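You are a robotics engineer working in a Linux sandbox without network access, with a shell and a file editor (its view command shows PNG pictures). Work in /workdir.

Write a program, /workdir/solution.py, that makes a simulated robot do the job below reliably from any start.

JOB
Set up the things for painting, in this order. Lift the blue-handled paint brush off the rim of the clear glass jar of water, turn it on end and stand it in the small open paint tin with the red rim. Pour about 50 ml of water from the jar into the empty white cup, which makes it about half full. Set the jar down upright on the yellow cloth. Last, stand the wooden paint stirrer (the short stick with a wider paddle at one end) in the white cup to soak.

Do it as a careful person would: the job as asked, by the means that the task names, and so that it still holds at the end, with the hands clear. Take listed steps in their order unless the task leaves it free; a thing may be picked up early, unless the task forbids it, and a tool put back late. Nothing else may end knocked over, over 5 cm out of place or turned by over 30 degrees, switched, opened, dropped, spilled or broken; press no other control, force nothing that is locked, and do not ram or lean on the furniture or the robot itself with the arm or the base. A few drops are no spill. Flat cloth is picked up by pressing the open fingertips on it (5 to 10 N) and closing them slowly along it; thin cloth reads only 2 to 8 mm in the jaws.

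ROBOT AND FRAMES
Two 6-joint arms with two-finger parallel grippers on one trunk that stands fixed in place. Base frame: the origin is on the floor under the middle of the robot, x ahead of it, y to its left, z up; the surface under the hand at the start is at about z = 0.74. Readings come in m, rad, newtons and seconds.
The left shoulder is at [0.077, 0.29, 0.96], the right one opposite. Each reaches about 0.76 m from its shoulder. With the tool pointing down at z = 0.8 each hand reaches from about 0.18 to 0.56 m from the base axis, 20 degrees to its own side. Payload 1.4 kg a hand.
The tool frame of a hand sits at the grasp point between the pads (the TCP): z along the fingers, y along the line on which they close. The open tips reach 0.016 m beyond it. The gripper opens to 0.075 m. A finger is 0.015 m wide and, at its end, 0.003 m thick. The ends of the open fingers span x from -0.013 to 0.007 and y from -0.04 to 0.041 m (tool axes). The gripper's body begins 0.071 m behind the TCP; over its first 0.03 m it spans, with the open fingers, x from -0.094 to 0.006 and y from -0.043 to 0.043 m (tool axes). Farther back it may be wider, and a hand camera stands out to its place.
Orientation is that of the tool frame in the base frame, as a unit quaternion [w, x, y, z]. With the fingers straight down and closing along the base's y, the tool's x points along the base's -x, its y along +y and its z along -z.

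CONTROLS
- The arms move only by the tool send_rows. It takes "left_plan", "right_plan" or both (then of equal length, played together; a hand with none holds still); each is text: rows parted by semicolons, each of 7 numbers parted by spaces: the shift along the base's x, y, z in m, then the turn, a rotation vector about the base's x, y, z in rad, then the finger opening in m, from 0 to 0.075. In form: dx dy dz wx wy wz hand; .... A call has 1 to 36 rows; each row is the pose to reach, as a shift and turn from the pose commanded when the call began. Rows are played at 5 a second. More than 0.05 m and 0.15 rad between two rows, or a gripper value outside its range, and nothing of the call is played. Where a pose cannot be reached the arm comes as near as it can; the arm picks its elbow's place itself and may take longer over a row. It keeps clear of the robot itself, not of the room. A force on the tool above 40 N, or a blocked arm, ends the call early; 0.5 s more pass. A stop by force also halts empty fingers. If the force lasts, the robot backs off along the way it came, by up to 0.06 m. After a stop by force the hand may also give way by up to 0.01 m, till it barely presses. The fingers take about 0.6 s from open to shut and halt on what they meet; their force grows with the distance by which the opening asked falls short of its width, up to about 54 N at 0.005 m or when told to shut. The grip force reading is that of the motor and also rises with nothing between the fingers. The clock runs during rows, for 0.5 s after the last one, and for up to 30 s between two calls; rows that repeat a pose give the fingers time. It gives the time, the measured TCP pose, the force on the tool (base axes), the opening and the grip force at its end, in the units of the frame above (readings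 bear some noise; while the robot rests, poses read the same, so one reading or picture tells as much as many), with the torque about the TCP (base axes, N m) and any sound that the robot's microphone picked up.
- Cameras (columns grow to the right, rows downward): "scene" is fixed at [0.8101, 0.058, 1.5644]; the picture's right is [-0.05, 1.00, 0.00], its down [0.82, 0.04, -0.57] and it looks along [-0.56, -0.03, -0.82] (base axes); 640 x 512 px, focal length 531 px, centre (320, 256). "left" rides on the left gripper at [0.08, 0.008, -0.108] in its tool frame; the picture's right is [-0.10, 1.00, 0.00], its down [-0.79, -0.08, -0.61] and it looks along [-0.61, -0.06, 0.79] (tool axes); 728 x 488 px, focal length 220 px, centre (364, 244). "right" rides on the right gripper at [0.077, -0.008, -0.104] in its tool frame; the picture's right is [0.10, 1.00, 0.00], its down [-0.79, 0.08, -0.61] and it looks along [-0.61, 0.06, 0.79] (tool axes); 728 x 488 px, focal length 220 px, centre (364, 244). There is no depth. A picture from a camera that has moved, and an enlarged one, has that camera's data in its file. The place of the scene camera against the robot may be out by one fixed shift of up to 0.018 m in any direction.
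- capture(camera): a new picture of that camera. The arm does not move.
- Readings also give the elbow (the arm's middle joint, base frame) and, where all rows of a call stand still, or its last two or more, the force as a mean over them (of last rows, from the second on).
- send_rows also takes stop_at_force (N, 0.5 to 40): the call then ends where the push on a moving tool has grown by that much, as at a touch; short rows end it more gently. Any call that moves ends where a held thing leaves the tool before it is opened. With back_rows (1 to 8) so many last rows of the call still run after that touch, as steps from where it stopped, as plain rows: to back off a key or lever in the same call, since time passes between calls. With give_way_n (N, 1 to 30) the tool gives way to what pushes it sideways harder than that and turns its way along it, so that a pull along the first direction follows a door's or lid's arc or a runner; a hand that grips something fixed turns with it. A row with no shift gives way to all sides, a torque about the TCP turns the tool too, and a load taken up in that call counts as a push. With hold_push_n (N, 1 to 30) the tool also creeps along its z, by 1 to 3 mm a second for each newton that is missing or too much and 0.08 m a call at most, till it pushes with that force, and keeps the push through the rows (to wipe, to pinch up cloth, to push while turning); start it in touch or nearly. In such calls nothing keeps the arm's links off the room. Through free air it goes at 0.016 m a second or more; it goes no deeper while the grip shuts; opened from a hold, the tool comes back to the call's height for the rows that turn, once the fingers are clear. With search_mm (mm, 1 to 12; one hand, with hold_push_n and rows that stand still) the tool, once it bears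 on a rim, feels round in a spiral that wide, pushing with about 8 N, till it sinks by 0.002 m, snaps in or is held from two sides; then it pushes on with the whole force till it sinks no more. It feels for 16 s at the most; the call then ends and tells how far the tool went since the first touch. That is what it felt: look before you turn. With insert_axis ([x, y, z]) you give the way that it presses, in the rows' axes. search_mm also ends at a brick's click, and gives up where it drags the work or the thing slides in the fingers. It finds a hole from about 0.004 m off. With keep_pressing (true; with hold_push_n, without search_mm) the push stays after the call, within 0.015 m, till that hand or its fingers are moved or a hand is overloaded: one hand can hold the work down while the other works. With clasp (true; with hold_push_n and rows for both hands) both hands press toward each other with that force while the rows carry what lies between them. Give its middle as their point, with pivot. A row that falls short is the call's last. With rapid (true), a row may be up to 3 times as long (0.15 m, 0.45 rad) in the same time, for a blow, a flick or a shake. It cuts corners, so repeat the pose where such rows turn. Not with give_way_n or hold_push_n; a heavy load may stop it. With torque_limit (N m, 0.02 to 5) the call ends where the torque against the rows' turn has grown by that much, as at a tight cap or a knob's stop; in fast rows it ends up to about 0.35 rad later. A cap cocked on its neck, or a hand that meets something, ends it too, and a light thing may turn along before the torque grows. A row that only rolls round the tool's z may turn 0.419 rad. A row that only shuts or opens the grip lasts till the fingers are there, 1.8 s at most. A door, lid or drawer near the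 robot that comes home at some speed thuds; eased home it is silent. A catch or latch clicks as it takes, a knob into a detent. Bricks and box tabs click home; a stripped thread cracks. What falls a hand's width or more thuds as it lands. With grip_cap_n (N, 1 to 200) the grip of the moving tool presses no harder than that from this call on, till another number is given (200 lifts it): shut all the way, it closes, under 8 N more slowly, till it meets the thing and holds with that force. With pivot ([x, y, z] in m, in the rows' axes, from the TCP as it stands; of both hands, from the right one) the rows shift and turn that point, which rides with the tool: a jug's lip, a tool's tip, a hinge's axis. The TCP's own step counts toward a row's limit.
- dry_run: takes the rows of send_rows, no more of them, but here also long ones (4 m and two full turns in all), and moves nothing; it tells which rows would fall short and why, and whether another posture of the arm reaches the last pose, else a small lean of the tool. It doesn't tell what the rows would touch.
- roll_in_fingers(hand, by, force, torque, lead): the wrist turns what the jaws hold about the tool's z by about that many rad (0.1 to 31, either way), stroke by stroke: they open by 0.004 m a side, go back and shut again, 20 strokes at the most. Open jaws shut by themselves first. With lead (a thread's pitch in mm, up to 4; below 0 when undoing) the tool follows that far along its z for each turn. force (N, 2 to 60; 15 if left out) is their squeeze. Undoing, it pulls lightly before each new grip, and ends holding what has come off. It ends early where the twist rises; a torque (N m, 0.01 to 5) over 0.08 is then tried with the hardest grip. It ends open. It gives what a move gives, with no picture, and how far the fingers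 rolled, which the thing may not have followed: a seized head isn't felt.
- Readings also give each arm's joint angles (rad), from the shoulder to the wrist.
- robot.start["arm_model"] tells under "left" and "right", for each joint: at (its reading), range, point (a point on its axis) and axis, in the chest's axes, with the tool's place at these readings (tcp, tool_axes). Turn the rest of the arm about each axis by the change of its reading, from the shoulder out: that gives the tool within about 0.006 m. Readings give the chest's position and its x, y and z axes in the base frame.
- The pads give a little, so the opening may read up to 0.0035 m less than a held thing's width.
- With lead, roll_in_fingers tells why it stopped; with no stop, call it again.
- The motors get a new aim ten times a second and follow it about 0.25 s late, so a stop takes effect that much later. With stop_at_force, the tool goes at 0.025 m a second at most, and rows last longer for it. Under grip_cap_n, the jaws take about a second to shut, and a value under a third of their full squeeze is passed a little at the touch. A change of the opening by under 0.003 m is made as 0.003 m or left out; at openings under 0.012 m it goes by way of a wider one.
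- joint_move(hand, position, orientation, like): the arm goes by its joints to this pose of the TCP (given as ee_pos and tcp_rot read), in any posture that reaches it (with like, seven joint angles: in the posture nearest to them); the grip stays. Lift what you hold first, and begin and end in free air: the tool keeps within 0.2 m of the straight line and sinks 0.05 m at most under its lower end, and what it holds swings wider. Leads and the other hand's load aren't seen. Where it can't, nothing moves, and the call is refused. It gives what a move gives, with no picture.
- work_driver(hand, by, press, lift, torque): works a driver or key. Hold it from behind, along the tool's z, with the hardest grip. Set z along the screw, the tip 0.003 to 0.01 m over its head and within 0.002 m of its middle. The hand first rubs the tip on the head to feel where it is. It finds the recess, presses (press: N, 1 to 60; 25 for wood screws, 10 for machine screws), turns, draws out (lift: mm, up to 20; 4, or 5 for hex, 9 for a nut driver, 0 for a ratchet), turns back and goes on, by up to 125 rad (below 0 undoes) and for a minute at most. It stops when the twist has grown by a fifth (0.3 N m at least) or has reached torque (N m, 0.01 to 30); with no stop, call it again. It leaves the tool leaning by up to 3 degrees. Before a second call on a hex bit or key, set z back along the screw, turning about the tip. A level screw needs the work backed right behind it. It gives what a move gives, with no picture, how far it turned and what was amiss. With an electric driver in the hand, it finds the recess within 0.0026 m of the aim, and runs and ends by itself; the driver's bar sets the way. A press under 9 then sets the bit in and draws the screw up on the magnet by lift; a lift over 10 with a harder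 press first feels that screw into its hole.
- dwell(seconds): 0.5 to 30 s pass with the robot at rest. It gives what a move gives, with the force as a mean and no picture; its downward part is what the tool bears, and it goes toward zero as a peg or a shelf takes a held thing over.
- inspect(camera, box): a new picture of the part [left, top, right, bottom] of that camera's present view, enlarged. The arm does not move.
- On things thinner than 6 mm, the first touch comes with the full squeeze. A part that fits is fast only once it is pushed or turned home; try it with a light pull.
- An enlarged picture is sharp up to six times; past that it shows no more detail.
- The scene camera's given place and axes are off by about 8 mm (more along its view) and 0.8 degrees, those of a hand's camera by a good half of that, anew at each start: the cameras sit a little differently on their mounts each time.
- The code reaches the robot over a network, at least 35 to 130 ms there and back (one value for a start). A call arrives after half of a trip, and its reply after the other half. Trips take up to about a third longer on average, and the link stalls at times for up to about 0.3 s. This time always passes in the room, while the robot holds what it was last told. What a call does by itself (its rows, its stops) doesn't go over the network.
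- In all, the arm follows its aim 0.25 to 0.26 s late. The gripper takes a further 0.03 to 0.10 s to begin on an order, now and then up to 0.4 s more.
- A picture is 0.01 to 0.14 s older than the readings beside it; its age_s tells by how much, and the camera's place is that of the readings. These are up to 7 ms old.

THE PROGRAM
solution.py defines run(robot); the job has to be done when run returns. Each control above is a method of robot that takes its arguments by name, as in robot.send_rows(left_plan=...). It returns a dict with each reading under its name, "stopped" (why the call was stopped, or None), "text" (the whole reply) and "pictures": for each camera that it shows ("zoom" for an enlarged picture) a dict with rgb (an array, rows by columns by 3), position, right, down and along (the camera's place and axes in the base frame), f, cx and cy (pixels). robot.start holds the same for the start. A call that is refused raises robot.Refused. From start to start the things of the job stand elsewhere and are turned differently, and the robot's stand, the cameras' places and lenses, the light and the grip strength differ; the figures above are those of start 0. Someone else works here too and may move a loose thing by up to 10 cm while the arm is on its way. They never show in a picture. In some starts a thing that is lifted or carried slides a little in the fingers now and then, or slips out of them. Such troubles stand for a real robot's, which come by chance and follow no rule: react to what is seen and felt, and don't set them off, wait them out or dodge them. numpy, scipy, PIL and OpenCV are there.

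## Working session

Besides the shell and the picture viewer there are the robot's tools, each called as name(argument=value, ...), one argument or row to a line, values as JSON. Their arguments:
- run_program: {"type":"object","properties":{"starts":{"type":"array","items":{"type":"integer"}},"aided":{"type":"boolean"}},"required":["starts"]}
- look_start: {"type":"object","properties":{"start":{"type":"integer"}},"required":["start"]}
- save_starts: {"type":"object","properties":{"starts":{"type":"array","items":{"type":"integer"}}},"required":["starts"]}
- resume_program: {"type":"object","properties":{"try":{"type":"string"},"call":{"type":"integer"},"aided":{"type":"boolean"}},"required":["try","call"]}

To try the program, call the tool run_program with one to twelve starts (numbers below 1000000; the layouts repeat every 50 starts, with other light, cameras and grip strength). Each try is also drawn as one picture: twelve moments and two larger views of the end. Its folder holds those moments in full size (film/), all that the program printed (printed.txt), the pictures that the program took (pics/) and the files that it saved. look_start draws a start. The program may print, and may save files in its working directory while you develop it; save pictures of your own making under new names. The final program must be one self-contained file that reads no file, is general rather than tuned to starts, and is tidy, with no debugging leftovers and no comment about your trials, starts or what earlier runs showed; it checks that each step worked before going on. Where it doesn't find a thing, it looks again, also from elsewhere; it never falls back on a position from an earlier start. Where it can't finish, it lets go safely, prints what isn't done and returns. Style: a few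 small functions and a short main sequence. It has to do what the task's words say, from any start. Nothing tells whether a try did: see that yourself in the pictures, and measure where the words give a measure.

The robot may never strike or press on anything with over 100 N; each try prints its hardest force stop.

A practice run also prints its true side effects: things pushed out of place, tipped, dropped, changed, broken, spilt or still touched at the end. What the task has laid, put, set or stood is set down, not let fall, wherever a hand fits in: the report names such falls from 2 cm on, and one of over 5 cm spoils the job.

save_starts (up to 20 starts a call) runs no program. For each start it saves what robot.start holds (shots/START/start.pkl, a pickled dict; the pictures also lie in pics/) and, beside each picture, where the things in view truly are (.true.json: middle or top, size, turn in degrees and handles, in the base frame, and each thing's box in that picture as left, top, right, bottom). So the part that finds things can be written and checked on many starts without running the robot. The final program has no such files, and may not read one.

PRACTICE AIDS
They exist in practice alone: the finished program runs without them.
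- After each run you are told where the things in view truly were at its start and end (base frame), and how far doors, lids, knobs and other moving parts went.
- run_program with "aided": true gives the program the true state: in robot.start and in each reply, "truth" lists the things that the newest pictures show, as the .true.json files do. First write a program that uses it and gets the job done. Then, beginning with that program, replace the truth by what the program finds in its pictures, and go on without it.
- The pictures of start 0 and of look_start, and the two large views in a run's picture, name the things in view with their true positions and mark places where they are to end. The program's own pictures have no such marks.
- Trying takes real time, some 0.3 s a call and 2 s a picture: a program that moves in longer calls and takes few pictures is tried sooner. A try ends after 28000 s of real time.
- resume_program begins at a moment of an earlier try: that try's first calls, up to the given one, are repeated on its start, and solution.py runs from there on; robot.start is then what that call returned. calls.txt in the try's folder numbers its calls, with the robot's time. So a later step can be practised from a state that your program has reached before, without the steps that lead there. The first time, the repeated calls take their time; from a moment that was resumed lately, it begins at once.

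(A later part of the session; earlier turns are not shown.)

```bash
cd /workdir/dev && cat parts/60_bench* parts/70_plan*
```

```text
# ---------------------------------------------------------------- the things on the bench

LOOKOUTS = SURVEY[[1, 3, 5]]
IN_REACH = (abs(PLAN[..., 0] - 0.46) < 0.32) & (abs(PLAN[..., 1]) < 0.48)


class Bench:
    """Where the things are, as last seen."""

    def __init__(self, rig):
        self.rig = rig
        self.places = {}
        self.clutter = np.ones(PLAN.shape[:2], np.float32)      # distance to the nearest other object

    def all_places(self):
        held = [(arm.held[0], arm.pose() @ arm.held[1]) for arm in self.rig.arms if arm.held]
        return list(self.places.items()) + held

    def views(self, shape=None, point=None, size=None):
        """Pictures round a point from all cameras that face it, with what may hide the shape marked."""
        views = []
        for eye in [None] + self.rig.arms:
            if point is None or self.rig.faces(eye, point):
                view = self.rig.look(eye, point, size)
                far = 9 if point is None else np.linalg.norm(point - view.eye)
                for centres, radii in [body for arm in self.rig.arms for body in bodies(arm, arm is not eye)]:
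                    if np.linalg.norm(centres - view.eye, axis=1).min() < far:
                        view.hide(centres, radii + 0.001)
                for other, pose in self.all_places():
                    if other is not shape and np.linalg.norm(other.middle(pose) - view.eye) < far - 0.01:
                        view.hide(apply(pose, other.skin), 0.001)
                view.weight = np.clip(0.25 / far, 0.5, 1) ** 2 if eye else 1
                views.append(view)
        return views

    def close_views(self, shape, pose):
        return self.views(shape, shape.middle(pose), 0.07 + 0.85 * shape.length)

    def close_look(self, shape, pose):
        """The best fit of a resting thing near a pose, with its certainty and how much of it was in view."""
        views, middle = self.close_views(shape, pose), frame(shape.middle(pose))
        if shape.colour:
            about = middle @ frame(turn=pose[:3, :3])
            poses = [refine(views, shape, middle @ spin(2, turn) @ inv(middle) @ pose, about, np.array([0, 0.012, 0.05, 0.1, 0, 0]))
                     for turn in (0, np.pi)]
        else:
            poses = [refine(views, shape, pose, middle, np.array([0.03, 0.03, 0, 0, 0, 0]))]
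        return max(((pose, *certainty(views, shape, pose)) for pose in poses), key=lambda fit: fit[1])

    def search(self, shape, around):
        """Looks for a thing round a point, or everywhere, and then closely at the likeliest places."""
        area = IN_REACH if around is None else np.linalg.norm((PLAN - around)[..., :2], axis=-1) < 0.14
        for other, place in self.places.items():
            if other is not shape and not other.colour and not shape.colour:
                area = area & (other.distance(place, PLAN) > 0.015)
        views = self.views(shape, around, 0.36)
        heights = (JAR.length + 0.006, 0.006) if shape is BRUSH else (0.004,)
        poses = likeliest(views, shape, candidates(views, shape, heights, area), 3)
        return max((self.close_look(shape, pose) for pose in poses), key=lambda fit: fit[1], default=(None, 0, 0))

    def outlooks(self):
        """Stops at the hands' present postures, and then at others that they take if they are free."""
        yield
        for joints in [PARK, *LOOKOUTS]:
            for arm in self.rig.arms:
                if not arm.held:
                    travel(self, arm, arm.links(joints * arm.mirror())[-1])
                    yield
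                    park(self, arm)

    def find(self, shape):
        """Finds a thing that stands or lies on the bench, wherever it has got to."""
        last = self.places.get(shape)
        looks = [lambda: self.search(shape, None)]
        if last is not None:
            looks[:0] = [lambda: self.close_look(shape, last), lambda: self.search(shape, shape.middle(last))]
        for _ in self.outlooks():
            for look in looks:
                pose, score, _ = look()
                if score >= shape.enough:
                    self.places[shape] = pose
                    return pose
        raise Trouble(f'the {shape.name} is not to be seen')

    def confirm(self, shape):
        """The place of a thing, looked at once more just before the hand gets there."""
        last = self.places[shape]
        pose, score, seen = self.close_look(shape, last)
        if score >= shape.enough:
            self.places[shape] = pose
        shift, turn = np.linalg.norm(gap(last, self.places[shape]), axis=1)
        if shift > 0.015 or turn > rad(12) or (score < shape.enough and seen > 0.4):
            raise Retry(f'the {shape.name} is not where it was')
        return self.places[shape]

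    def find_cloth(self):
        """Places on the cloth, and how far each is from the cloth's edge."""
        yellow = np.zeros(PLAN.shape[:2], bool)
        for _ in self.outlooks():
            for view in self.views():
                steep = np.linalg.norm(PLAN - view.eye, axis=-1) < 2.5 * (view.eye[2] - BENCH)
                yellow |= (view.sample(blur(view.tones['yellow'], 1), PLAN) > 1) & steep
            inset = CELL * cv2.distanceTransform(np.pad(yellow, 1).astype(np.uint8), cv2.DIST_L2, 5)[1:-1, 1:-1]
            if inset.max() > 0.06:
                good = inset[::10, ::10] > 0.048
                return PLAN[::10, ::10][good], inset[::10, ::10][good]
        raise Trouble('the cloth is not to be seen')

    def map_clutter(self):
        """Notes where there is something other than bare bench, cloth or the things of the job."""
        free = PLAN[..., 0] < 0.24
        for view in [self.rig.look()] + [sighting['view'] for sighting in self.rig.sightings]:
            free |= (bare_bench(view) > 0) | (view.sample(view.tones['yellow'], PLAN) > 1)
        for shape, pose in self.places.items():
            free |= shape.distance(pose, PLAN) < 0.02
        free = cv2.morphologyEx(free.astype(np.uint8), cv2.MORPH_CLOSE, np.ones((6, 6)))
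        self.clutter = CELL * cv2.distanceTransform(free, cv2.DIST_L2, 5)

    def distance(self, points, spare):
        """From points to the nearest thing; other objects are taken to be as high as the tin."""
        i, j = np.moveaxis(np.clip(cell_of(points), 0, np.array(self.clutter.shape) - 1).astype(int), -1, 0)
        nearest = np.hypot(self.clutter[i, j], np.maximum(points[..., 2] - BENCH - TIN.length, 0)) + 0.008
        for shape, pose in self.places.items():
            if shape not in spare:
                nearest = np.minimum(nearest, shape.distance(pose, points))
        return nearest


# ---------------------------------------------------------------- planning
#
# Parts of the robot are balls (x, y, z, radius) in the frames of the tool and the links.

FINGER = np.array([(0.006, 0.015, 0.0015), (-0.012, 0.015, 0.0015), (0.005, 0.0, 0.003), (-0.02, 0.0, 0.003),
                   (0.002, -0.02, 0.006), (-0.034, -0.018, 0.006), (-0.002, -0.045, 0.01), (-0.05, -0.036, 0.008),
                   (-0.068, -0.047, 0.009), (-0.085, -0.057, 0.011)])     # x, z and half the thickness
PALM = np.array([(x, y, -0.08, 0.02) for x in (-0.078, -0.044, -0.01) for y in (-0.04, 0, 0.04)]
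                + [(-0.044, 0, -0.115, 0.035), (-0.044, 0, -0.16, 0.04),
                   (0.087, 0, -0.118, 0.019), (0.05, 0, -0.125, 0.012), (0.02, 0, -0.13, 0.012)])
WRIST = np.array([(0, 0, 0, 0.045), (-0.06, 0, 0.074, 0.038)])
FOREARM = np.array([(0, 0, 0, 0.05), (-0.06, 0, 0.06, 0.04), (-0.06, 0, 0.12, 0.04), (-0.06, 0, 0.18, 0.04)])
UPPER_ARM = np.array([(0, 0, 0, 0.055), (0, 0, 0.08, 0.04), (0, 0, 0.16, 0.04)])
TRUNK = np.array([(0.06, y, 0.89, 0.05) for y in (-0.3, 0.3)] + [(0, 0, z, 0.045) for z in np.arange(0.9, 1.4, 0.07)])
SIDEWAYS = 0.52     # tall things may stand farther out than this
AMPLE = 0.025       # a clearance that leaves nothing to be wished


def hand_balls(opening):
    x, z, half = FINGER.T
    return np.vstack([np.c_[x, side * (opening / 2 + half), z, half] for side in (-1, 1)] + [PALM])


def placed(*parts):
    """Centres and radii of balls, given as pairs of poses and the balls that ride on them."""
    return (np.concatenate([apply(pose, balls[:, :3]) for pose, balls in parts], -2),
            np.concatenate([balls[:, 3] for _, balls in parts]))


def bodies(arm, with_camera):
    """The arm as it stands, as groups of balls whose outlines cover it."""
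    links, hand = arm.links(arm.joints), hand_balls(arm.width)
    groups = [(links[-1], balls) for balls in np.split(hand, [10, 20, 29, 31])[:4 + with_camera]]
    groups += [(links[3], WRIST), (links[2], FOREARM), (links[1], UPPER_ARM)]
    return [placed(group) for group in groups]


def apart(centres, radii, others, other_radii):
    """The least gap between two sets of balls."""
    squares = (centres ** 2).sum(-1)[..., None] + (others ** 2).sum(-1)[..., None, :] \
        - 2 * centres @ np.swapaxes(others, -1, -2)
    return (np.sqrt(np.maximum(squares, 0)) - radii[:, None] - other_radii).min((-1, -2))


def from_beam(points):
    """From points to the beam that carries the arms."""
    return np.hypot(np.maximum(points[..., 0] - 0.16, 0), np.maximum(abs(points[..., 2] - 0.83) - 0.03, 0))


def room(bench, arm, joints, opening, held=None, spare=()):
    """The clearance of an arm, and of what it holds, from everything but the spared things."""
    links, stated, other = arm.links(joints), chain(arm.stated_base, joints), bench.rig.other(arm)
    parts = [(links[-1], hand_balls(opening)), (links[3], WRIST)]
    if held:
        parts.append((links[-1] @ held[1], np.c_[held[0].skin, np.full(len(held[0].skin), 0.002)]))
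    centres, radii = placed(*parts)
    may_touch = np.where(radii < 0.007, AMPLE - 0.003, 0)
    nearest = np.min([bench.distance(centres, spare), centres[..., 2] - BENCH + may_touch, from_beam(centres),
                      np.maximum(SIDEWAYS - abs(centres[..., 1]), centres[..., 2] - 1.06)], 0) - radii
    read, read_radii = placed((stated[-1], hand_balls(opening)), (stated[3], WRIST))
    allowed = 2 * (from_beam(read) - read_radii - 0.01)      # the robot's own guard goes by its readings
    idle = other.links(other.joints)
    robot = placed((idle[-1], hand_balls(other.opening)[[0, 9, 10, 19, 24, 29, 30, 31]]), (idle[3], WRIST),
                   (idle[2], FOREARM), (idle[1], UPPER_ARM), (np.eye(4), TRUNK))
    return np.min([nearest.min(-1), allowed.min(-1), apart(centres, radii, *robot) - 0.01,
                   apart(centres, radii, *placed((links[1], UPPER_ARM)))], 0)


def merit(bench, arm, tools, opening, held=None, spare=()):
    """The clearance at tool poses, counted up to what is ample and less near the joints' limits."""
    joints = arm.solve(tools)
    value = AMPLE * np.minimum(leeway(joints) / rad(18), 1)
    reached = np.argwhere(value > 0)
    for first in range(0, len(reached), 2000):
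        part = tuple(reached[first:first + 2000].T)
        own = held and (held[0], np.broadcast_to(held[1], tools.shape)[part])
        value[part] = np.minimum(value[part], room(bench, arm, joints[part], opening, own, spare))
    return value


def levelled(tools, grip):
    """The tool poses, turned just so that the thing in this grip is upright."""
    turn = Rotation.from_rotvec(np.arcsin(np.cross((tools @ grip)[:, :3, 2], Z))).as_matrix()
    return frame(tools[:, :3, 3], turn @ tools[:, :3, :3])


def ways(arm, goal, level):
    """Paths of joints to a pose, over the top at several heights; if level, the held thing stays upright."""
    start, home = arm.pose(), PARK * arm.mirror()
    climb = goal[2, 3] - start[2, 3]
    for lift, out, even in itertools.product((0, 0.03, 0.06, 0.1, 0.15), (0, 0.05), (0, 1)):
        up = slide(out, 0, lift + even * max(climb, 0)) @ start
        over = raised(goal, lift + even * max(-climb, 0))
        rise, sink = arm.solve(between(start, up, 8)), arm.solve(between(over, goal, 8))
        yield np.vstack([rise, arm.solve(between(up, over, 30)), sink])
        across = np.linspace(rise[-1], sink[0], 30)
        if not level:
            yield np.vstack([rise, across, sink])
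            yield np.vstack([rise, np.linspace(rise[-1], home, 20), np.linspace(home, sink[0], 20), sink])
        elif np.isfinite(across).all():
            yield np.vstack([rise, arm.solve(levelled(arm.links(across)[-1], arm.held[1])), sink])


def travel(bench, arm, goal, speed=1.0, spare=()):
    """Takes the hand to a pose by a short way that keeps clear of everything."""
    best, least = None, np.inf
    for path in ways(arm, goal, level=bool(arm.held) and arm.held[0] is JAR):
        if (leeway(path) > min(0, leeway(arm.joints) - 0.01)).all():
            clear = room(bench, arm, path, arm.opening, arm.held, spare)
            steps = abs(np.diff(path, axis=0)).max(1)
            cost = steps @ (1 + (np.maximum(0.045 - clear[1:], 0) / 0.007) ** 2)
            if cost < least and clear.min() > min(0.006, clear[0], clear[-1]) - 0.002:
                best, least = path, cost
    if best is None:
        raise Trouble(f'the {arm.name} arm finds no clear way')
    arm.follow(best, speed)


def uncover(bench, arm, point, margin):
    """Takes a hand, without tilting it, out of the scene camera's line of sight to a point."""
    dx, dy, dz, turn = grid(span(0.15, 0.05), span(0.2, 0.04), [0, 0.05], rad(span(60, 30)))
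    here, eye = arm.pose(), bench.rig.camera_pose()[:3, 3]
    tools = slide(dx, dy, dz) @ frame(here[:3, 3]) @ spin(2, turn) @ frame(turn=here[:3, :3])
    links = arm.links(arm.solve(tools))
    centres, radii = placed((links[-1], hand_balls(OPEN)), (links[-1], np.array([(0, 0, 0, 0.05)])),
                            (links[3], WRIST), (links[2], FOREARM))
    aside = (np.linalg.norm(np.cross(centres - eye, unit(point - eye)), axis=-1) - radii).min(1)
    value = np.minimum(aside, margin) - 0.05 * np.sqrt(dx ** 2 + dy ** 2 + dz ** 2 + (0.1 * turn) ** 2)
    value = np.where(merit(bench, arm, tools, arm.width, arm.held) > 0.008, value, -1)
    travel(bench, arm, tools[value.argmax()] if value.max() > -1 else here, 0.6)


def park(bench, arm):
    if abs(arm.joints - PARK * arm.mirror()).max() > 0.05:
        travel(bench, arm, arm.links(PARK * arm.mirror())[-1])
```

```bash
cd /workdir/dev && cat parts/80_sticks* parts/85_jar* parts/90_main*
```

```text
# ---------------------------------------------------------------- picking up

def opening_for(shape):
    return 0.034 if shape.colour else OPEN


def approach(grasp):
    """The poses through which a hand goes to a grasp and lifts off from it."""
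    return np.stack([backed(grasp, 0.08), backed(grasp, 0.04), grasp, raised(grasp, 0.04)], -3)


def pick_up(bench, arm, shape, grasp):
    """Goes to a thing, looks at it again from close by, grips it and lifts it."""
    planned = bench.places[shape]
    grasp = inv(planned) @ grasp
    arm.opening = opening_for(shape)
    travel(bench, arm, backed(planned @ grasp, 0.08))
    for distance in (0.05, 0.004):
        tool = bench.confirm(shape) @ grasp
        on_bench = tool[2, 3] < BENCH + 0.02
        arm.reach(raised(backed(tool, distance - 0.004), 0.003 * on_bench), 0.4)
    if on_bench:
        arm.grip(0.02)
        arm.touch_down(0.012)
    arm.grip(0)
    if not shape.least_width < arm.width < 2 * shape.radius + 0.005:
        let_go(arm, opening_for(shape))
        raise Retry(f'the fingers missed the {shape.name}')
    arm.held = shape, inv(arm.pose()) @ bench.places.pop(shape)
    arm.line(raised(arm.pose(), 0.04), 0.3)


def check_grip(bench, arm):
    """Looks whether the held thing has slid in the fingers, and notes how it sits now."""
    (shape, grip), tool = arm.held, arm.pose()
    views = bench.close_views(shape, tool @ grip)
    near, far = (refine(views, shape, tool @ grip, tool, np.array([shift, 0.001, shift, 0.005, turn, 0.005]))
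                 for shift, turn in ((0.002, 0.02), (0.015, 0.3)))
    still, slid = certainty(views, shape, near)[0], certainty(views, shape, far)[0]
    if max(still, slid) >= 0.8 * shape.enough:
        arm.held = shape, inv(tool) @ (far if slid > still + 0.08 else near)


def tool_for(arm, pose):
    """Where the tool must be to bring the held thing to a pose."""
    return pose @ inv(arm.held[1])


def feel_floor(arm, floor):
    """Lowers the held thing till it is borne, which tells how far below the hand its foot is."""
    touched = arm.touch_down(0.03)
    if not touched:
        raise Retry(f'there is nothing under the {arm.held[0].name}')
    tool = raised(arm.pose(), touched - arm.pose()[2, 3])
    pose = tool @ arm.held[1]
    arm.held = arm.held[0], inv(tool) @ raised(pose, floor - pose[2, 3])


def release(bench, arm):
    shape = arm.held[0]
    bench.places[shape] = arm.pose() @ arm.held[1]
    let_go(arm, opening_for(shape))


def let_go(arm, opening):
    """Opens the fingers and draws them back."""
    if arm.held:
        arm.grip(min(arm.width + 0.008, opening))
    arm.held = None
    arm.grip(opening)
    arm.line(backed(arm.pose(), 0.07), 0.4)


# ---------------------------------------------------------------- standing a stick in a vessel

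# The brush is top-heavy and could tip out of the low tin, so it is stood nearly upright against the
# wall; the stirrer is leant across the cup. Each: the lean, and how far off centre it passes the rim.
STANCE = {TIN: (rad(7), 0.0175), CUP: (rad(29), 0.021)}
HEADINGS = rad(np.arange(0, 360, 15))


def stick_grasps(stick, place, backs, slants):
    """Grasps this far from the handle's end, slanting toward the foot, and what counts against each."""
    back, slant, roll, flip = grid(backs, rad(slants), rad([-20, -10, 0, 10, 20]), [0, np.pi])
    tools = (place @ slide(z=stick.length - back) @ spin(2, roll) @ spin(1, -np.pi / 2 - slant)
             @ spin(2, flip) @ slide(0.003, 0, -0.004))
    sunk = np.maximum(BENCH + 0.001 - apply(tools, hand_balls(0.008)[[0, 1, 10, 11], :3])[..., 2].min(-1), 0)
    against = np.where(sunk > 0, 0.008 * abs(slant) + 0.06 * roll ** 2, 0.004 * abs(slant - rad(30)) + 0.01 * abs(roll))
    return raised(tools, sunk), against + 0.1 * abs(back - 0.034)


def rated_grasps(bench, stick, place, backs, slants):
    """Merit, cost, arm and tool pose of each grasp of a stick that is in reach, best first."""
    tools, against = stick_grasps(stick, place, backs, slants)
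    options = []
    for arm in bench.rig.arms:
        values = merit(bench, arm, approach(tools), opening_for(stick), spare=[stick]).min(1)
        options += [(value, cost, arm, tool) for value, cost, tool in zip(values, against, tools) if value > 0]
    return sorted(options, key=lambda option: option[1] - option[0])


def stances(vessel, place, heading, twist):
    """A stick over a vessel, at its rim, down in it, and leaning on the rim just clear of the floor."""
    last, off = STANCE[vessel]
    lean = np.array([min(last, rad(15))] * 3 + [last])
    foot = np.array([vessel.length + 0.02, vessel.length, 0.012, 0.005])
    across = (foot - 0.5 * vessel.length) * np.tan(lean)
    across[-1] = off - (vessel.length - foot[-1]) * np.tan(last)
    heading, twist = np.asarray(heading)[..., None], np.asarray(twist)[..., None]
    return frame(place[:3, 3]) @ spin(2, heading) @ slide(across, 0, foot) @ spin(1, lean) @ spin(2, twist)


def best_stance(bench, arm, stick, grip, vessel):
    """The merit and poses of the best way to stand a stick so gripped in the vessel."""
    heading, twist = grid(HEADINGS, [0, np.pi])
    poses = stances(vessel, bench.places[vessel], heading, twist)
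    tools = poses @ inv(grip)
    tools = np.concatenate([tools, backed(tools[:, -1:], 0.07)], 1)
    value = merit(bench, arm, tools, opening_for(stick), spare=[stick]).min(1)
    if JAR in bench.places:
        tips = apply(poses[:, -1], [stick.length * Z])[:, 0]
        away = sum(np.linalg.norm((tips - place)[:, :2], axis=1) * weight
                   for place, weight in ((bench.places[JAR][:3, 3], 1), (arm.base()[:3, 3], 0.5)))
        value -= 0.05 * (away.max() - away) * (value > 0.008)
    return value.max(), poses[value.argmax()]


def best_stick_grasp(bench, stick, vessel):
    """The merit, arm and grasp with which a stick is best picked up and stood in the vessel."""
    place, best = bench.places[stick], (-1, 0, None, None)
    for value, cost, arm, tool in rated_grasps(bench, stick, place, [0.014, 0.024, 0.034, 0.046], [-10, 0, 10, 20, 30, 40]):
        if value - cost > best[0]:
            value = min(value, best_stance(bench, arm, stick, inv(tool) @ place, vessel)[0] + 0.003)
            best = max(best, (value - cost, value, arm, tool), key=lambda option: option[0])
    return best[1:]


def best_shift(bench, stick):
    """An arm, a grasp and a handier resting place for a stick that cannot be taken as it lies."""
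    place = bench.places[stick]
    middle = frame(stick.middle(place))
    dx, dy, turn = grid(span(0.12, 0.04), span(0.12, 0.04), rad(span(90, 30)))
    rests = slide(dx, dy) @ middle @ spin(2, turn) @ inv(middle) @ place
    skins = apply(rests, stick.skin)
    free = (bench.distance(skins, [stick]).min(1) > 0.03) & (skins[..., 0].min(1) > 0.25)
    rests, ways_off = rests[free], np.hypot(dx, dy)[free]
    usual = rests[:, None] @ inv(place) @ stick_grasps(stick, place, [0.034], [15])[0][4:6]
    handy = np.max([merit(bench, arm, approach(usual), opening_for(stick), spare=[stick]).min(2).max(1)
                    for arm in bench.rig.arms], 0)
    best = (0, None, None, None)
    for value, cost, arm, tool in rated_grasps(bench, stick, place, np.arange(0.01, stick.length, 0.02), span(30, 15))[:12]:
        values = np.minimum(handy, merit(bench, arm, approach(rests @ inv(place) @ tool), opening_for(stick), spare=[stick]).min(1))
        values = np.minimum(values, value + 0.005) - 0.02 * ways_off
        if len(values) and values.max() > best[0]:
            best = values.max(), arm, tool, rests[values.argmax()]
    if not best[1]:
        raise Trouble(f'no hand can get at the {stick.name}')
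    return best[1:]


def shift(bench, stick):
    """Lays a stick down where it can be taken by its handle."""
    arm, grasp, rest = best_shift(bench, stick)
    park(bench, bench.rig.other(arm))
    pick_up(bench, arm, stick, grasp)
    travel(bench, arm, tool_for(arm, raised(rest, 0.04)), 0.6)
    arm.reach(tool_for(arm, raised(rest, 0.004)), 0.3)
    feel_floor(arm, rest[2, 3])
    release(bench, arm)


def put_in(bench, arm, vessel):
    """Turns the held stick on end, lowers it into the vessel, leans it over and lets go."""
    stick, planned = arm.held[0], bench.places[vessel]
    value, poses = best_stance(bench, arm, *arm.held, vessel)
    if value <= 0:
        raise Trouble(f'the {stick.name} cannot be brought to the {vessel.name}')
    travel(bench, arm, tool_for(arm, raised(poses[0], 0.01)))
    poses = inv(planned) @ poses
    for pose in poses[:2]:
        check_grip(bench, arm)
        arm.reach(tool_for(arm, bench.confirm(vessel) @ pose), 0.3)
    down, leaning = bench.places[vessel] @ poses[2:]
    arm.line(tool_for(arm, down), 0.25)
    feel_floor(arm, BENCH + 0.003)
    arm.reach(tool_for(arm, leaning), 0.2)
    release(bench, arm)


def stands_in(bench, stick, vessel):
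    """Whether the stick is seen to rise out of the vessel; notes how it leans."""
    place, released = bench.find(vessel), bench.places[stick]
    views = bench.close_views(stick, released)
    heading, lean, off = grid(rad(np.arange(0, 360, 4)), rad(np.arange(0, 48, 2)), span(0.018, 0.006))
    poses = frame(place[:3, 3]) @ spin(2, heading) @ slide(off, 0, 0.004) @ spin(1, lean)
    poses = poses[abs(off + vessel.length * np.tan(lean)) < vessel.radius]
    pose = poses[best_of(views, stick.edges, poses, 0.003)[0]]
    bench.places[stick] = refine(views, stick, pose, frame(stick.middle(pose)), np.array([0.006, 0.006, 0.004, 0.08, 0.08, 0]))
    return certainty(views, stick, bench.places[stick])[0] >= 0.7 * stick.enough


def stand_in(bench, stick, vessel):
    """Picks a stick up, unless a hand has it already, and stands it in a vessel."""
    arm = holder(bench, stick)
    bench.find(vessel)
    if not arm:
        bench.find(stick)
        value, arm, grasp = best_stick_grasp(bench, stick, vessel)
        if value < 0.008:
            shift(bench, stick)
            raise Retry(f'the {stick.name} had to be laid where it is easier to take')
        park(bench, bench.rig.other(arm))
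        pick_up(bench, arm, stick, grasp)
    put_in(bench, arm, vessel)
    if not stands_in(bench, stick, vessel):
        del bench.places[stick]
        raise Retry(f'the {stick.name} has not stayed in the {vessel.name}')
    park(bench, arm)


def holder(bench, shape):
    return next((arm for arm in bench.rig.arms if arm.held and arm.held[0] is shape), None)


# ---------------------------------------------------------------- the jar

BORE, LIP, JAR_FLOOR, CUP_FLOOR = 0.0295, 0.0265, 0.003, 0.002
TILTS = rad([0, 20, 40, 60, 80])


def water_in_jar(views, pose):
    """The millilitres in an upright jar, from the ring of the water's surface."""
    heights = np.arange(0.015, 0.072, 0.0002)
    rings = frame(apply(pose, np.outer(heights, Z)))
    level = heights[best_of(views, [arc(BORE, 0, 0, 175, 'line')], rings, 0.0008)[0]]
    return 1e6 * np.pi * BORE ** 2 * (level - JAR_FLOOR)


def cup_bore(height):
    return 0.018 + height / 8


def water_in_cup(bench):
    """The millilitres in the cup, from the water line on its far wall."""
    views = bench.close_views(CUP, bench.places[CUP])[:1]
    pose = refine(views, CUP, bench.places[CUP], bench.places[CUP], np.array([0.006, 0.006, 0, 0, 0, 0]))
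    heights = np.arange(CUP_FLOOR, 0.052, 0.00025)
    scores = [fits(views[0], [arc(cup_bore(height), height, 180, 45, 'line')], pose[None], 0.0006)[0, 0] for height in heights]
    level = heights[np.argmax(scores)]
    print('cup level %.1f score %.2f v%d' % (level * 1e3, max(scores), views[0].n))
    return 1e6 * np.pi * 8 / 3 * (cup_bore(level) ** 3 - cup_bore(CUP_FLOOR) ** 3)


def tilt_that_leaves(millilitres):
    """The tilt at which the jar holds just so much."""
    across, height = grid(span(BORE, 0.0005), np.arange(JAR_FLOOR, JAR.length, 0.0005) + 0.00025)
    radius = np.interp(height, [0.07, 0.082], [BORE, LIP])
    chord = 2 * np.sqrt(np.maximum(radius ** 2 - across ** 2, 0))
    tilts = rad(np.arange(90, 0, -0.5))[:, None]
    below = (height - JAR.length) * np.cos(tilts) < (across - LIP) * np.sin(tilts)
    return np.interp(millilitres, 1e6 * 0.0005 ** 2 * (below @ chord), tilts[:, 0])


def pouring(cup, way, tilt):
    """Poses of the jar with its lip over the cup, just high enough to clear the cup's rim.

    The way is the heading of the pour, and how far the jar is turned about itself from it.
    """
    height = np.minimum((0.011 + 0.030 * np.cos(tilt)) / np.sin(np.maximum(tilt, 0.01)), JAR.length + 0.015)
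    return (frame(cup[:3, 3]) @ spin(2, way[0]) @ slide(0.003, 0, CUP.length + height)
            @ spin(1, tilt) @ slide(-0.028, 0, -JAR.length) @ spin(2, way[1]))


def best_pour(bench, arm, grip):
    """The merit of the best way to pour with the jar so gripped, and that way."""
    way = np.array(grid(HEADINGS, rad(span(90, 30))))
    tools = pouring(bench.places[CUP], way[..., None], TILTS) @ inv(grip)
    values = np.minimum(merit(bench, arm, tools, 2 * JAR.radius, spare=[JAR]),
                        merit(bench, arm, tools, 2 * JAR.radius, (JAR, grip), spare=[JAR, CUP])).min(1)
    values = central(values.reshape(len(HEADINGS), -1)).ravel() - 0.003 * abs(way[1])
    return values.max(), way[:, values.argmax()]


def central(values):
    """Merits by heading, with a slight gain for having good neighbours."""
    return values + 0.1 * (values > 0) * np.minimum(np.roll(values, 1, 0), np.roll(values, -1, 0)).clip(0)


def best_rest(bench, arm, grip, cloth):
    """The merit and pose of the best place on the cloth for the jar so gripped."""
    spots, insets = cloth
    which, heading = grid(np.argsort(-insets)[:40], HEADINGS)
    poses = frame(spots[which]) @ spin(2, heading)
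    values = merit(bench, arm, approach(poses @ inv(grip)), OPEN, spare=[JAR]).min(1)
    values -= 0.15 * (insets.max() - insets[which]) * (values > 0.009)
    return values.max(), poses[values.argmax()]


def best_jar_grasp(bench, cloth):
    """The arm and grasp with which the jar is best poured from and set on the cloth."""
    place, options = frame(bench.places[JAR][:3, 3]), []
    for arm, down, flip in itertools.product(bench.rig.arms, rad([31, 37, 45, 55]), (0, np.pi)):
        grasp = slide(z=0.048) @ spin(1, np.pi / 2 + down) @ spin(2, flip) @ slide(0.003, 0, 0)
        values = central(merit(bench, arm, approach(place @ spin(2, HEADINGS) @ grasp), OPEN, spare=[JAR]).min(1))
        if values.max() > 0:
            stages = [values.max(), best_pour(bench, arm, inv(grasp))[0], best_rest(bench, arm, inv(grasp), cloth)[0]]
            options.append((min(stages) + 0.1 * sum(stages), min(stages), arm, HEADINGS[values.argmax()], grasp))
    _, value, arm, heading, grasp = max(options, key=lambda option: option[0], default=(0, 0, None, 0, None))
    if value <= 0:
        raise Trouble('no hand can take the jar to the cup and the cloth')
    bench.places[JAR] = place @ spin(2, heading)
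    return arm, bench.places[JAR] @ grasp


def take_jar(bench):
    """The arm that holds the jar, after picking it up if need be."""
    arm = holder(bench, JAR)
    if not arm:
        bench.find(JAR)
        arm, grasp = best_jar_grasp(bench, bench.find_cloth())
        park(bench, bench.rig.other(arm))
        pick_up(bench, arm, JAR, grasp)
    return arm


def water_in_hand(bench, arm):
    """The millilitres in the held jar."""
    bench.rig.robot.dwell(seconds=2)
    check_grip(bench, arm)
    pose = arm.pose() @ arm.held[1]
    views = bench.close_views(JAR, pose)
    print('each', [(v.cam, v.n, round(water_in_jar([v], pose), 1)) for v in views])
    return water_in_jar(views, pose)


def tip(bench, arm, way, start, end, speed):
    arm.follow(arm.solve(tool_for(arm, pouring(bench.places[CUP], way, np.linspace(start, end, 25)))), speed)


def pour(bench):
    bench.find(CUP)
    arm = take_jar(bench)
    value, way = best_pour(bench, arm, arm.held[1])
    travel(bench, arm, tool_for(arm, pouring(bench.places[CUP], way, 0)), 0.6)
    full = water = water_in_hand(bench, arm)
    lag = rad(5.5)
    for _ in range(4):
        if full - water > 46:
            return
        brim, goal = tilt_that_leaves(water), tilt_that_leaves(max(full - 50, water - 36)) + lag
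        bench.confirm(CUP)
        tip(bench, arm, way, 0, brim - rad(3), 0.5)
        bench.confirm(CUP)
        tip(bench, arm, way, brim - rad(3), goal, 0.2)
        bench.close_views(CUP, raised(bench.places[CUP], 0.02))
        bench.rig.robot.dwell(seconds=3)
        tilt = np.arccos((arm.pose() @ arm.held[1])[2, 2])
        tip(bench, arm, way, goal, brim - rad(3), 0.5)
        bench.rig.robot.dwell(seconds=2)
        tip(bench, arm, way, brim - rad(3), 0, 0.5)
        water = water_in_hand(bench, arm)
        lag = goal - tilt_that_leaves(water)
        print('poured %.1f of %.1f goal %.1f tilt %.1f lag %.1f' % (full - water, full, *np.degrees([goal, tilt, lag])))


def set_jar_down(bench):
    arm = take_jar(bench)
    value, pose = best_rest(bench, arm, arm.held[1], bench.find_cloth())
    travel(bench, arm, tool_for(arm, raised(pose, 0.04)), 0.6)
    check_grip(bench, arm)
    arm.reach(tool_for(arm, raised(pose, 0.006)), 0.3)
    feel_floor(arm, BENCH)
    release(bench, arm)
    bench.find(JAR)
    park(bench, arm)


# ---------------------------------------------------------------- the job

STEPS = [('stand the brush in the tin', lambda bench: stand_in(bench, BRUSH, TIN)),
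         ('pour 50 ml of water into the cup', pour),
         ('set the jar on the cloth', set_jar_down),
         ('stand the stirrer in the cup', lambda bench: stand_in(bench, STIRRER, CUP))]


def persist(step, bench):
    for _ in range(6):
        try:
            return step(bench)
        except Retry as reason:
            print(f'{reason}; trying again')
    raise Trouble('it went wrong too often')


def survey(rig):
    bench = Bench(rig)
    for shape in (TIN, CUP, BRUSH):
        bench.find(shape)
    bench.places[JAR] = slide(*BRUSH.middle(bench.places[BRUSH])[:2], BENCH)
    for shape in (JAR, STIRRER):
        bench.find(shape)
    bench.map_clutter()
    return bench


def run(robot):
    rig = Rig(robot)
    calibrate(rig)
    bench = survey(rig)
    for name, step in STEPS:
        persist(step, bench)
        print('done:', name)
```

```bash
cd /workdir/dev && cat dbg.py lib.py fake.py x_cal.py w2.py w5.py w6.py show.py par.sh; ls /workdir /workdir/runs /workdir/shots
```

```text
# ===== debug wrapper
import pickle,time,traceback,os,builtins,copy
np.set_printoptions(precision=1,suppress=True,linewidth=200)
LOG=open('log.txt','w'); ST={'truth':{},'n':0,'views':[],'clock':0,'t0':time.time(),'calls':0}
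def log(*a): builtins.print(' '.join(' '.join(['%.0f'%ST['clock']]+[str(x) for x in a]).replace('array','').replace('[ ','[').replace('np.float64','').split()),file=LOG,flush=True)
def print(*a):
    log('PRINT',*a)
    if not str(a[0]).startswith(('done','each')): builtins.print(*a)
NAMES={'cup':'mixing cup','tin':'paint pot','jar':'water jar','brush':'paint brush','stirrer':'paint stirrer'}
SH={s.name:s for s in (CUP,TIN,JAR,BRUSH,STIRRER)}
class Spy:
    def __init__(s,r): s.r=r; s.start=r.start; s.Refused=r.Refused
    def __getattr__(s,k):
        def f(**kw):
            ST['calls']+=1; r=getattr(s.r,k)(**kw); ST['clock']=r.get('clock',ST['clock'])
            for t in r.get('truth') or []: ST['truth'][t['name']]=t
            if r.get('stopped'): log('STOPPED',r['stopped'])
            if 'sound' in r or 'thud' in r['text']: log('SOUND',r.get('sound'))
            return r
        return f
_look=Rig.look
def look(self,arm=None,at=None,size=0.1):
    v=_look(self,arm,at,size); v.n=ST['n']; ST['n']+=1; v.cam=arm.name if arm else 'scene'
    if hasattr(self,'cal'):
        cv2.imwrite('v%03d.jpg'%v.n,np.clip(v.rgb[:,:,::-1],0,255).astype(np.uint8),[1,97]); v.meta=dict(n=v.n,lens=v.lens,pose=v.pose,cam=v.cam,clock=ST['clock']); ST['views'].append(v.meta)
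    return v
Rig.look=look
_cert=certainty; _refine=refine; FITS=[]
def refine(views,shape,pose,about,spread):
    p=_refine(views,shape,pose,about,spread); FITS.append(dict(views=[v.n for v in views],shape=shape.name,prior=pose,about=about,spread=spread,pose=p,each=[0],tools=[a.pose() for a in ST['rig'].arms])); return p
def certainty(views,shape,p):
    r=_cert(views,shape,p); t=ST['truth'].get(NAMES[shape.name]); f=[f for f in FITS if f['pose'] is p]
    if not f: return r
    f=f[-1]; sh,tu=gap(f['prior'],p); each=[_cert([v],shape,p) for v in views]; f.update(truth=t,each=[r[0]],seen=r[1])
    log('fit',shape.name,'v%d'%views[0].n,'%.2f/%.1f'%r,'('+' '.join('%s%.0f/%.0f'%(v.cam[0],100*e[0]*max(.6/max(e[1],.01),1),10*e[1]) for v,e in zip(views,each))+')','d',sh*1e3,'%.0f'%np.degrees(np.linalg.norm(tu)),'tilt %.0f'%np.degrees(np.arccos(np.clip(p[2,2],-1,1))),'err',(shape.middle(p)-t['centre'])*1e3 if t else '',t and t['tilt'],t and t['foot_top_z'][0])
    return r
_views=Bench.views
def views(self,*a):
    V=_views(self,*a)
    for v in V: cv2.imwrite('o%03d.png'%v.n,(v.open*255).astype(np.uint8)); v.meta['weight']=v.weight
    return V
Bench.views=views
def checkpoint(name,b):
    r=b.rig; arms=[{k:v for k,v in a.__dict__.items() if k!='robot'} for a in r.arms]
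    for a in arms: a['held']=a['held'] and (a['held'][0].name,a['held'][1])
    pickle.dump(dict(arms=arms,rig={k:v for k,v in r.__dict__.items() if k in('pictures','casts','scene_errors','cal')},bench={k:v for k,v in b.__dict__.items() if k not in('rig','places')},places={s.name:p for s,p in b.places.items()},calls=ST['calls']),open('ck%d.pkl'%ST['calls'],'wb')); log('CHECKPOINT',name,ST['calls'])
def restore(robot,path):
    d=pickle.load(open(path,'rb')); r=Rig.__new__(Rig); r.__dict__.update(d['rig']); r.robot=robot; r.arms=[]; r.sightings=[]
    for a in d['arms']:
        x=Arm.__new__(Arm); x.__dict__.update(a); x.robot=robot; x.held=x.held and (SH[x.held[0]],x.held[1]); r.arms.append(x)
    b=Bench(r); b.__dict__.update(d['bench']); b.places={SH[k]:p for k,p in d['places'].items()}; ST['rig']=r; ST['calls']=d['calls']; return b
def wrap(name,owner=None,res=lambda r,*a:''):
    f=getattr(owner,name) if owner else globals()[name]
    def g(*a,**k):
        t=time.time(); r=f(*a,**k); log(name,'#%d'%ST.get('calls',0),res(r,*a),'(%.0fs)'%(time.time()-t)); return r
    setattr(owner,name,g) if owner else globals().__setitem__(name,g)
wrap('reach',Arm,lambda r,a,t,*_:(a.name,gap(a.pose(),t)[0]*1e3,'w%.1f'%(a.width*1e3),a.force))
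wrap('grip',Arm,lambda r,a,*_:'w%.1f'%(a.width*1e3))
wrap('touch_down',Arm,lambda r,a,*_:(r and round((a.pose()[2,3]-r)*1e3,1),(a.pose()@a.held[1] if a.held else a.pose())[:3,3]*1e3,a.force))
wrap('travel',None,lambda r,b,a,*_:(a.name,np.degrees(a.joints)))
wrap('best_stick_grasp',None,lambda r,*_:r[1] and (round(r[0],3),r[1].name,np.degrees(r[1].solve(r[2]))))
wrap('best_jar_grasp',None,lambda r,*_:(r[0].name,np.degrees(r[0].solve(r[1])),'down %.0f'%np.degrees(np.arcsin(-r[1][2,2]))))
wrap('pick_up',None,lambda r,b,a,s,*_:checkpoint('holding '+s.name,b))
wrap('persist',None,lambda r,s,b:checkpoint('step',b))
wrap('survey',None,lambda r,*_:checkpoint('survey',r))
_cal=calibrate
def calibrate(rig):
    ST['rig']=rig; _cal(rig); rig.cal=True; log('calibrated #%d'%ST['calls'],'%.0fs'%(time.time()-ST['t0']),[len(s['pixels'][0]) for s in rig.sightings])
_run=run
def run(robot):
    try: experiment(Spy(robot)) if 'experiment' in globals() else _run(Spy(robot))
    except Exception: print(traceback.format_exc()[-330:])
    pickle.dump(dict(views=ST['views'],fits=FITS),open('dbg.pkl','wb')); log('end %.0fs'%(time.time()-ST['t0']))
import glob,pickle,json,time,sys,os
exec(''.join(open(f).read() for f in sorted(glob.glob('/workdir/dev/parts/*.py'))))
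np.set_printoptions(precision=2,suppress=True,linewidth=200)
def tool(az,down,roll=0): return spin(2,rad(az))@spin(1,rad(90+down))@spin(2,rad(roll))
def dv(d):
    v=View({'rgb':d['rgb'],'f':1,'cx':0,'cy':0},d['pose']); v.lens=d['lens']; return v
def bgr(v): return np.clip(v.rgb[:,:,::-1],0,255).astype(np.uint8).copy()
def sheet(ims,cols,name='m0.png',size=None):
    h,w=size or (max(i.shape[0] for i in ims),max(i.shape[1] for i in ims)); rows=(len(ims)+cols-1)//cols
    S=np.zeros((rows*h,cols*w,3),np.uint8)
    for k,i in enumerate(ims):
        if size: f=min(h/i.shape[0],w/i.shape[1]); i=cv2.resize(i,(int(i.shape[1]*f),int(i.shape[0]*f)),interpolation=cv2.INTER_AREA)
        S[k//cols*h:k//cols*h+i.shape[0],k%cols*w:k%cols*w+i.shape[1]]=i
    cv2.imwrite('/workdir/dev/'+name,S)
def draw(im,v,shape,pose,col=(0,255,0),k=1):
    foot,axis=pose[:3,3],pose[:3,2]
    ac=unit(np.cross(v.eye-foot,axis)); B=np.stack([axis,ac,np.cross(axis,ac)])
    for p,n,t in shape.edges:
        for u in v.project(foot+p@B): cv2.circle(im,(int(round((u[0]+.5)*k*4-2)),int(round((u[1]+.5)*k*4-2))),5,col,-1,cv2.LINE_AA,2)
    return im

def truth(s,cam='scene'):
    d=json.load(open(glob.glob(f'/workdir/shots/{s}/pics/*{cam}.true.json')[0])); d=d if isinstance(d,list) else d.get('things',d)
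    return {t['name']:t for t in d}
def startview(s,cam='scene'):
    p=pickle.load(open(f'/workdir/shots/{s}/start.pkl','rb'))['pictures'][cam]; return View(p,stated_pose(p),colour_cast(View(p,stated_pose(p))))
NAMES={'cup':'mixing cup','tin':'paint pot','jar':'water jar','brush':'paint brush','stirrer':'paint stirrer'}
SH={s.name:s for s in (CUP,TIN,JAR,BRUSH,STIRRER)}
class Run:
    def __init__(s,name):
        s.dir=glob.glob(f'/workdir/runs/{name}')[0]; d=pickle.load(open(s.dir+'/dbg.pkl','rb')); s.meta={v['n']:v for v in d['views']}; s.fits=d['fits']
    def view(s,n):
        m=s.meta[n]; v=dv(dict(rgb=cv2.imread(s.dir+'/v%03d.jpg'%n)[:,:,::-1],pose=m['pose'],lens=m['lens'])); v.cam=m['cam']; v.weight=m.get('weight',1); o=cv2.imread(s.dir+'/o%03d.png'%n,0) if os.path.exists(s.dir+'/o%03d.png'%n) else None; v.open=v.open if o is None else o.astype(np.float32)/255; return v
    def show(s,ns,over=True):
        out=[]
        for n in ns:
            v=s.view(n); im=bgr(v); im=cv2.drawContours(im,cv2.findContours((v.open==0).astype(np.uint8),cv2.RETR_LIST,2)[0],-1,(255,0,255),1) if over else im; F=[f for f in s.fits if n in f['views']]
            if F and over: f=max(F,key=lambda f:max(f['each'])); draw(im,v,SH[f['shape']],f['pose'])
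            cv2.putText(im,'%d %s'%(n,v.cam),(5,30),0,1,(0,255,255),2); out.append(im)
        return out
# offline planner test on the saved layouts
exec(open('/workdir/dev/lib.py').read())
class R: pass
def world(s):
    r=R(); r.start=pickle.load(open(f'/workdir/shots/{s}/start.pkl','rb')); rig=Rig(r); T=truth(s); b=Bench(rig)
    for a in rig.arms:
        a.joints=PARK*a.mirror()
        def follow(path,speed=1,a=a):
            assert np.isfinite(path).all(); a.joints=path[-1]; a.last=path
        a.follow=follow
    for sh in (CUP,TIN,JAR): b.places[sh]=frame(T[NAMES[sh.name]]['centre'][:2]+[BENCH])
    c=T['paint brush']; b.places[BRUSH]=lying(BRUSH,c['centre'],rad(c['yaw']))
    c=T['paint stirrer']; b.places[STIRRER]=lying(STIRRER,c['centre'],rad(c['yaw']))
    if b.places[BRUSH][1,2]<0: b.places[BRUSH]=lying(BRUSH,T['paint brush']['centre'],rad(T['paint brush']['yaw']+180))
    near=np.full(PLAN.shape[:2],1.0)
    for n,t in T.items():
        if n not in NAMES.values() and 'size' in t:
            L=apply(inv(frame(t['centre'])@spin(2,rad(t['yaw']))),PLAN); near=np.minimum(near,np.hypot(*[np.maximum(abs(L[...,k])-t['size'][k]/2,0) for k in(0,1)]))
    b.clutter=near
    c=T['yellow duster']['centre']; P=PLAN[::10,::10]; ins=0.1-np.linalg.norm((P-c)[...,:2],axis=-1); b.cloth=P[ins>.048],ins[ins>.048]
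    return b
def go(b,a,goal):
    travel(b,a,goal); return room(b,a,a.last,a.opening,a.held).min()*1e3
def stick(b,st,ve):
    pre=''; val,a,g=best_stick_grasp(b,st,ve)
    if val<0.008:
        a,g,rest=best_shift(b,st); a.opening=0.034; pre='SHIFT(%.0f)%s %.0f '%(val*1e3,a.name[0],merit(b,a,approach(g),0.034,spare=[st]).min()*1e3); go(b,a,backed(g,0.08)); a.held=st,inv(g)@b.places.pop(st); a.joints=a.solve(raised(g,0.04))
        pre+='(%.0f) '%go(b,a,tool_for(a,raised(rest,0.04))); a.held=None; b.places[st]=rest; go(b,a,a.links(PARK*a.mirror())[-1]); val,a,g=best_stick_grasp(b,st,ve)
    a.opening=0.034; m=merit(b,a,approach(g),0.034,spare=[st]).min()
    r1=go(b,a,backed(g,0.08)); a.held=st,inv(g)@b.places.pop(st); a.joints=a.solve(raised(g,0.04))
    v,P=best_stance(b,a,*a.held,ve); r2=go(b,a,tool_for(a,raised(P[0],0.01))); t=tool_for(a,P[-1]); a.joints=a.solve(backed(t,0.07)); a.held=None
    b.places[st]=P[-1]; r3=go(b,a,a.links(PARK*a.mirror())[-1])
    return pre+f"{a.name[0]} r{np.degrees(np.arcsin(g[2,1])):.0f} sl{np.degrees(np.arccos(-g[2,2])):.0f} {m*1e3:.0f}/{v*1e3:.0f} ({min(r1,r2,r3):.0f})"
def jar(b):
    a,g=best_jar_grasp(b,b.cloth); a.opening=OPEN; m=merit(b,a,approach(g),OPEN,spare=[JAR]).min(); hd=np.degrees(np.arctan2(g[1,2],g[0,2]))
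    r1=go(b,a,backed(g,0.08)); a.held=JAR,inv(g)@b.places.pop(JAR); a.joints=a.solve(raised(g,0.04))
    v,h=best_pour(b,a,a.held[1]); r2=go(b,a,tool_for(a,pouring(b.places[CUP],h,0)))
    w,p=best_rest(b,a,a.held[1],b.cloth); r3=go(b,a,tool_for(a,raised(p,0.04))); a.joints=a.solve(backed(tool_for(a,p),0.07)); a.held=None; b.places[JAR]=p
    r4=go(b,a,a.links(PARK*a.mirror())[-1])
    return f"{a.name[0]} dn{np.degrees(np.arcsin(-g[2,2])):.0f}{'f' if g[2,0]>0 else ''} hd{hd:.0f},{np.degrees(h[0]):.0f},{np.degrees(h[1]):.0f} {m*1e3:.0f}/{v*1e3:.0f}/{w*1e3:.0f} ({min(r1,r2,r3,r4):.0f})"
if __name__=='__main__':
  for s in eval(sys.argv[1]):
    t=time.time(); out=[]
    try:
        b=world(s); out.append(stick(b,BRUSH,TIN)); out.append(jar(b))
        p=b.places[STIRRER]; out.append(stick(b,STIRRER,CUP))
        m=frame(STIRRER.middle(p)); b.places[STIRRER]=m@spin(2,np.pi)@inv(m)@p; out.append(stick(b,STIRRER,CUP))
    except (Trouble,KeyError) as e: out.append('!! '+repr(e))
    print(s,' | '.join(out),'%.0fs'%(time.time()-t),flush=True)


def experiment(robot):
    if robot.start['clock']>300:
        b=restore(robot,'/workdir/runs/011_start8/ck219.pkl'); CUP.least_width=0.02; b.find(CUP); print('cup',water_in_cup(b))
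        place=frame(b.places[CUP][:3,3]); best=(-1,)
        for arm in b.rig.arms:
            for hd,flip,dn in itertools.product(HEADINGS[::2],(0,np.pi),(35,50,70)):
                g=place@spin(2,hd)@slide(z=0.04)@spin(1,rad(90+dn))@spin(2,flip); v0=merit(b,arm,approach(g),OPEN,spare=[CUP]).min()
                if v0>best[0]:
                    up=raised(g,0.1); c=frame(up[:3,3]); H=HEADINGS[:,None]
                    T=c@spin(2,H)@spin(1,rad(np.linspace(0,100,12)))@spin(2,-H)@inv(c)@up; v=np.minimum(v0,merit(b,arm,T,OPEN,spare=[CUP]).min(1))
                    if v.max()>best[0]: best=(v.max(),arm,g,T[v.argmax()])
        v,arm,g,T=best; print(v,arm.name); b.places[CUP]=place; pick_up(b,arm,CUP,g); arm.line(T[0]); arm.follow(arm.solve(T),0.4); robot.dwell(seconds=6); b.close_views(CUP,arm.pose()@arm.held[1])
    else:
        b=restore(robot,'/workdir/runs/011_start8/ck161.pkl'); arm=holder(b,JAR); value,way=best_pour(b,arm,arm.held[1])
        for goal in rad([55,59,63,65,67]):
            travel(b,arm,tool_for(arm,pouring(b.places[CUP],way,0)),0.6); check_grip(b,arm); brim=goal-rad(14)
            tip(b,arm,way,0,brim,0.5); tip(b,arm,way,brim,goal,0.2); robot.dwell(seconds=3); b.close_views(CUP,raised(b.places[CUP],0.0))
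            print('goal %.1f est %.1f'%(np.degrees(goal),np.degrees(np.arccos((arm.pose()@arm.held[1])[2,2]))),ST['truth']['water jar']['tilt'])
            tip(b,arm,way,goal,brim,0.5); robot.dwell(seconds=2); b.close_views(CUP,raised(b.places[CUP],0.0)); tip(b,arm,way,brim,0,0.5)
            uncover(b,arm,CUP.middle(b.places[CUP]),0.045); print('cup %.1f'%water_in_cup(b),'jar %.1f'%water_in_hand(b,arm))
exec(open('/workdir/dev/lib.py').read())
from scipy.signal import find_peaks
def ring(im,v,c,r,col):
    a=rad(np.arange(0,360,8)); 
    for u in v.project(c+np.c_[r*np.cos(a),r*np.sin(a),0*a]): cv2.circle(im,(int(u[0]*4),int(u[1]*4)),3,col,-1,cv2.LINE_AA,2)
ims=[]
for r,n in (('011_start8',141),('011_start8',142),('011_start8',143),('010_start0',165),('010_start0',102)):
    R=Run(r); v=R.view(n); p=max([f for f in R.fits if n in f['views']],key=lambda f:max(f['each']))['pose']
    H=np.arange(0.002,0.056,0.0005); s=np.array([fits(v,[arc(0.0180+h/8,h,180,45,'line')],p[None],0.0006)[0][0] for h in H])
    k=find_peaks(s)[0]; k=k[np.argsort(-s[k])[:4]]; print(n,v.cam,H[k]*1e3,s[k])
    im=bgr(v); c=v.project(CUP.middle(p)).astype(int); ring(im,v,p[:3,3]+H[k[0]]*Z,0.018+H[k[0]]/8,(0,255,0)); ring(im,v,p[:3,3]+0.06*Z,0.027,(0,0,255))
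    w=int(0.05*v.lens[0,0]/v.depth(p[:3,3])); ims.append(im[max(c[1]-w,0):c[1]+w,max(c[0]-w,0):c[0]+w])
sheet(ims,5,size=(320,320))
__name__='x'; exec(open('/workdir/dev/fake.py').read())
for s in (4,9):
    b=world(s); stick(b,BRUSH,TIN)
    try: jar(b)
    except Trouble:
        tb=sys.exc_info()[2]
        while tb.tb_next: 
            if tb.tb_frame.f_code.co_name=='jar': print('line',tb.tb_lineno)
            tb=tb.tb_next
        L=tb.tb_frame.f_locals; arm=L['arm']; print(s,bool(arm.held),np.degrees(arm.joints),np.degrees(arm.solve(L['goal'])))
        print([(round(np.degrees(leeway(p).min())),round(1e3*np.nan_to_num(room(b,arm,p,arm.opening,arm.held)).min())) for p in ways(arm,L['goal'],bool(arm.held))])
exec(open('/workdir/dev/lib.py').read())
H=np.arange(0.03,0.068,0.00025)
for r in sys.argv[1:]:
    R=Run(r); print(r)
    for f in R.fits:
        if f['shape']=='jar' and f['spread'][2]==0 and f['each'][0]>0.55 and f['pose'][0,3]<0.5:
            o=[]
            for n in f['views']:
                v=R.view(n); p=f['pose']; a=fits(v,[arc(BORE,0,0,175,'line')],p@slide(z=H),0.0008)[0]
                c=nudge(scatter(3000,[.005]*3+[0]*3))@p; c=c[best_of([v],JAR.edges,c,0.001)[:10]]; q=frame(c[:,:3,3].mean(0)); b=fits(v,[arc(BORE,0,0,175,'line')],q@slide(z=H),0.0008)[0]
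                o.append('%s%d %.1f(%.0f) %.1f(%.0f)'%(v.cam[0],n,H[a.argmax()]*1e3,a.max()*10,H[b.argmax()]*1e3,b.max()*10))
            print('  ',' | '.join(o))
exec(open('/workdir/dev/lib.py').read())
ims=[]
for a in sys.argv[2:]:
    r,ns=a.split(':'); ims+=Run(r).show(eval('['+ns+']'),not os.environ.get('PLAIN'))
c=int(sys.argv[1]); w=min(1600//c,640); sheet(ims,c,size=(int(w*0.75),w))
#!/bin/sh
(OMP_NUM_THREADS=1 python t3.py 0 20 "$@" > a.txt &  OMP_NUM_THREADS=1 python t3.py 20 40 "$@" > b.txt; wait); cat a.txt b.txt
/workdir:
dev
pics
runs
shots
solution.py
start0

/workdir/runs:
003_start0
004_start0
004_start3
004_start9
005_start2
005_start5
006_start18
007_start0
007_start4
008_start0
009_start0
009_start16
009_start5
010_start0
010_start16
010_start5
011_start0
011_start16
011_start8
012_start8
013_start8
014_start8
015_start8
016_start8
017_start8

/workdir/shots:
0
1
10
11
12
13
14
15
16
17
18
19
2
20
21
22
23
24
25
26
27
28
29
3
30
31
32
33
34
35
36
37
38
39
4
5
6
7
8
9
```

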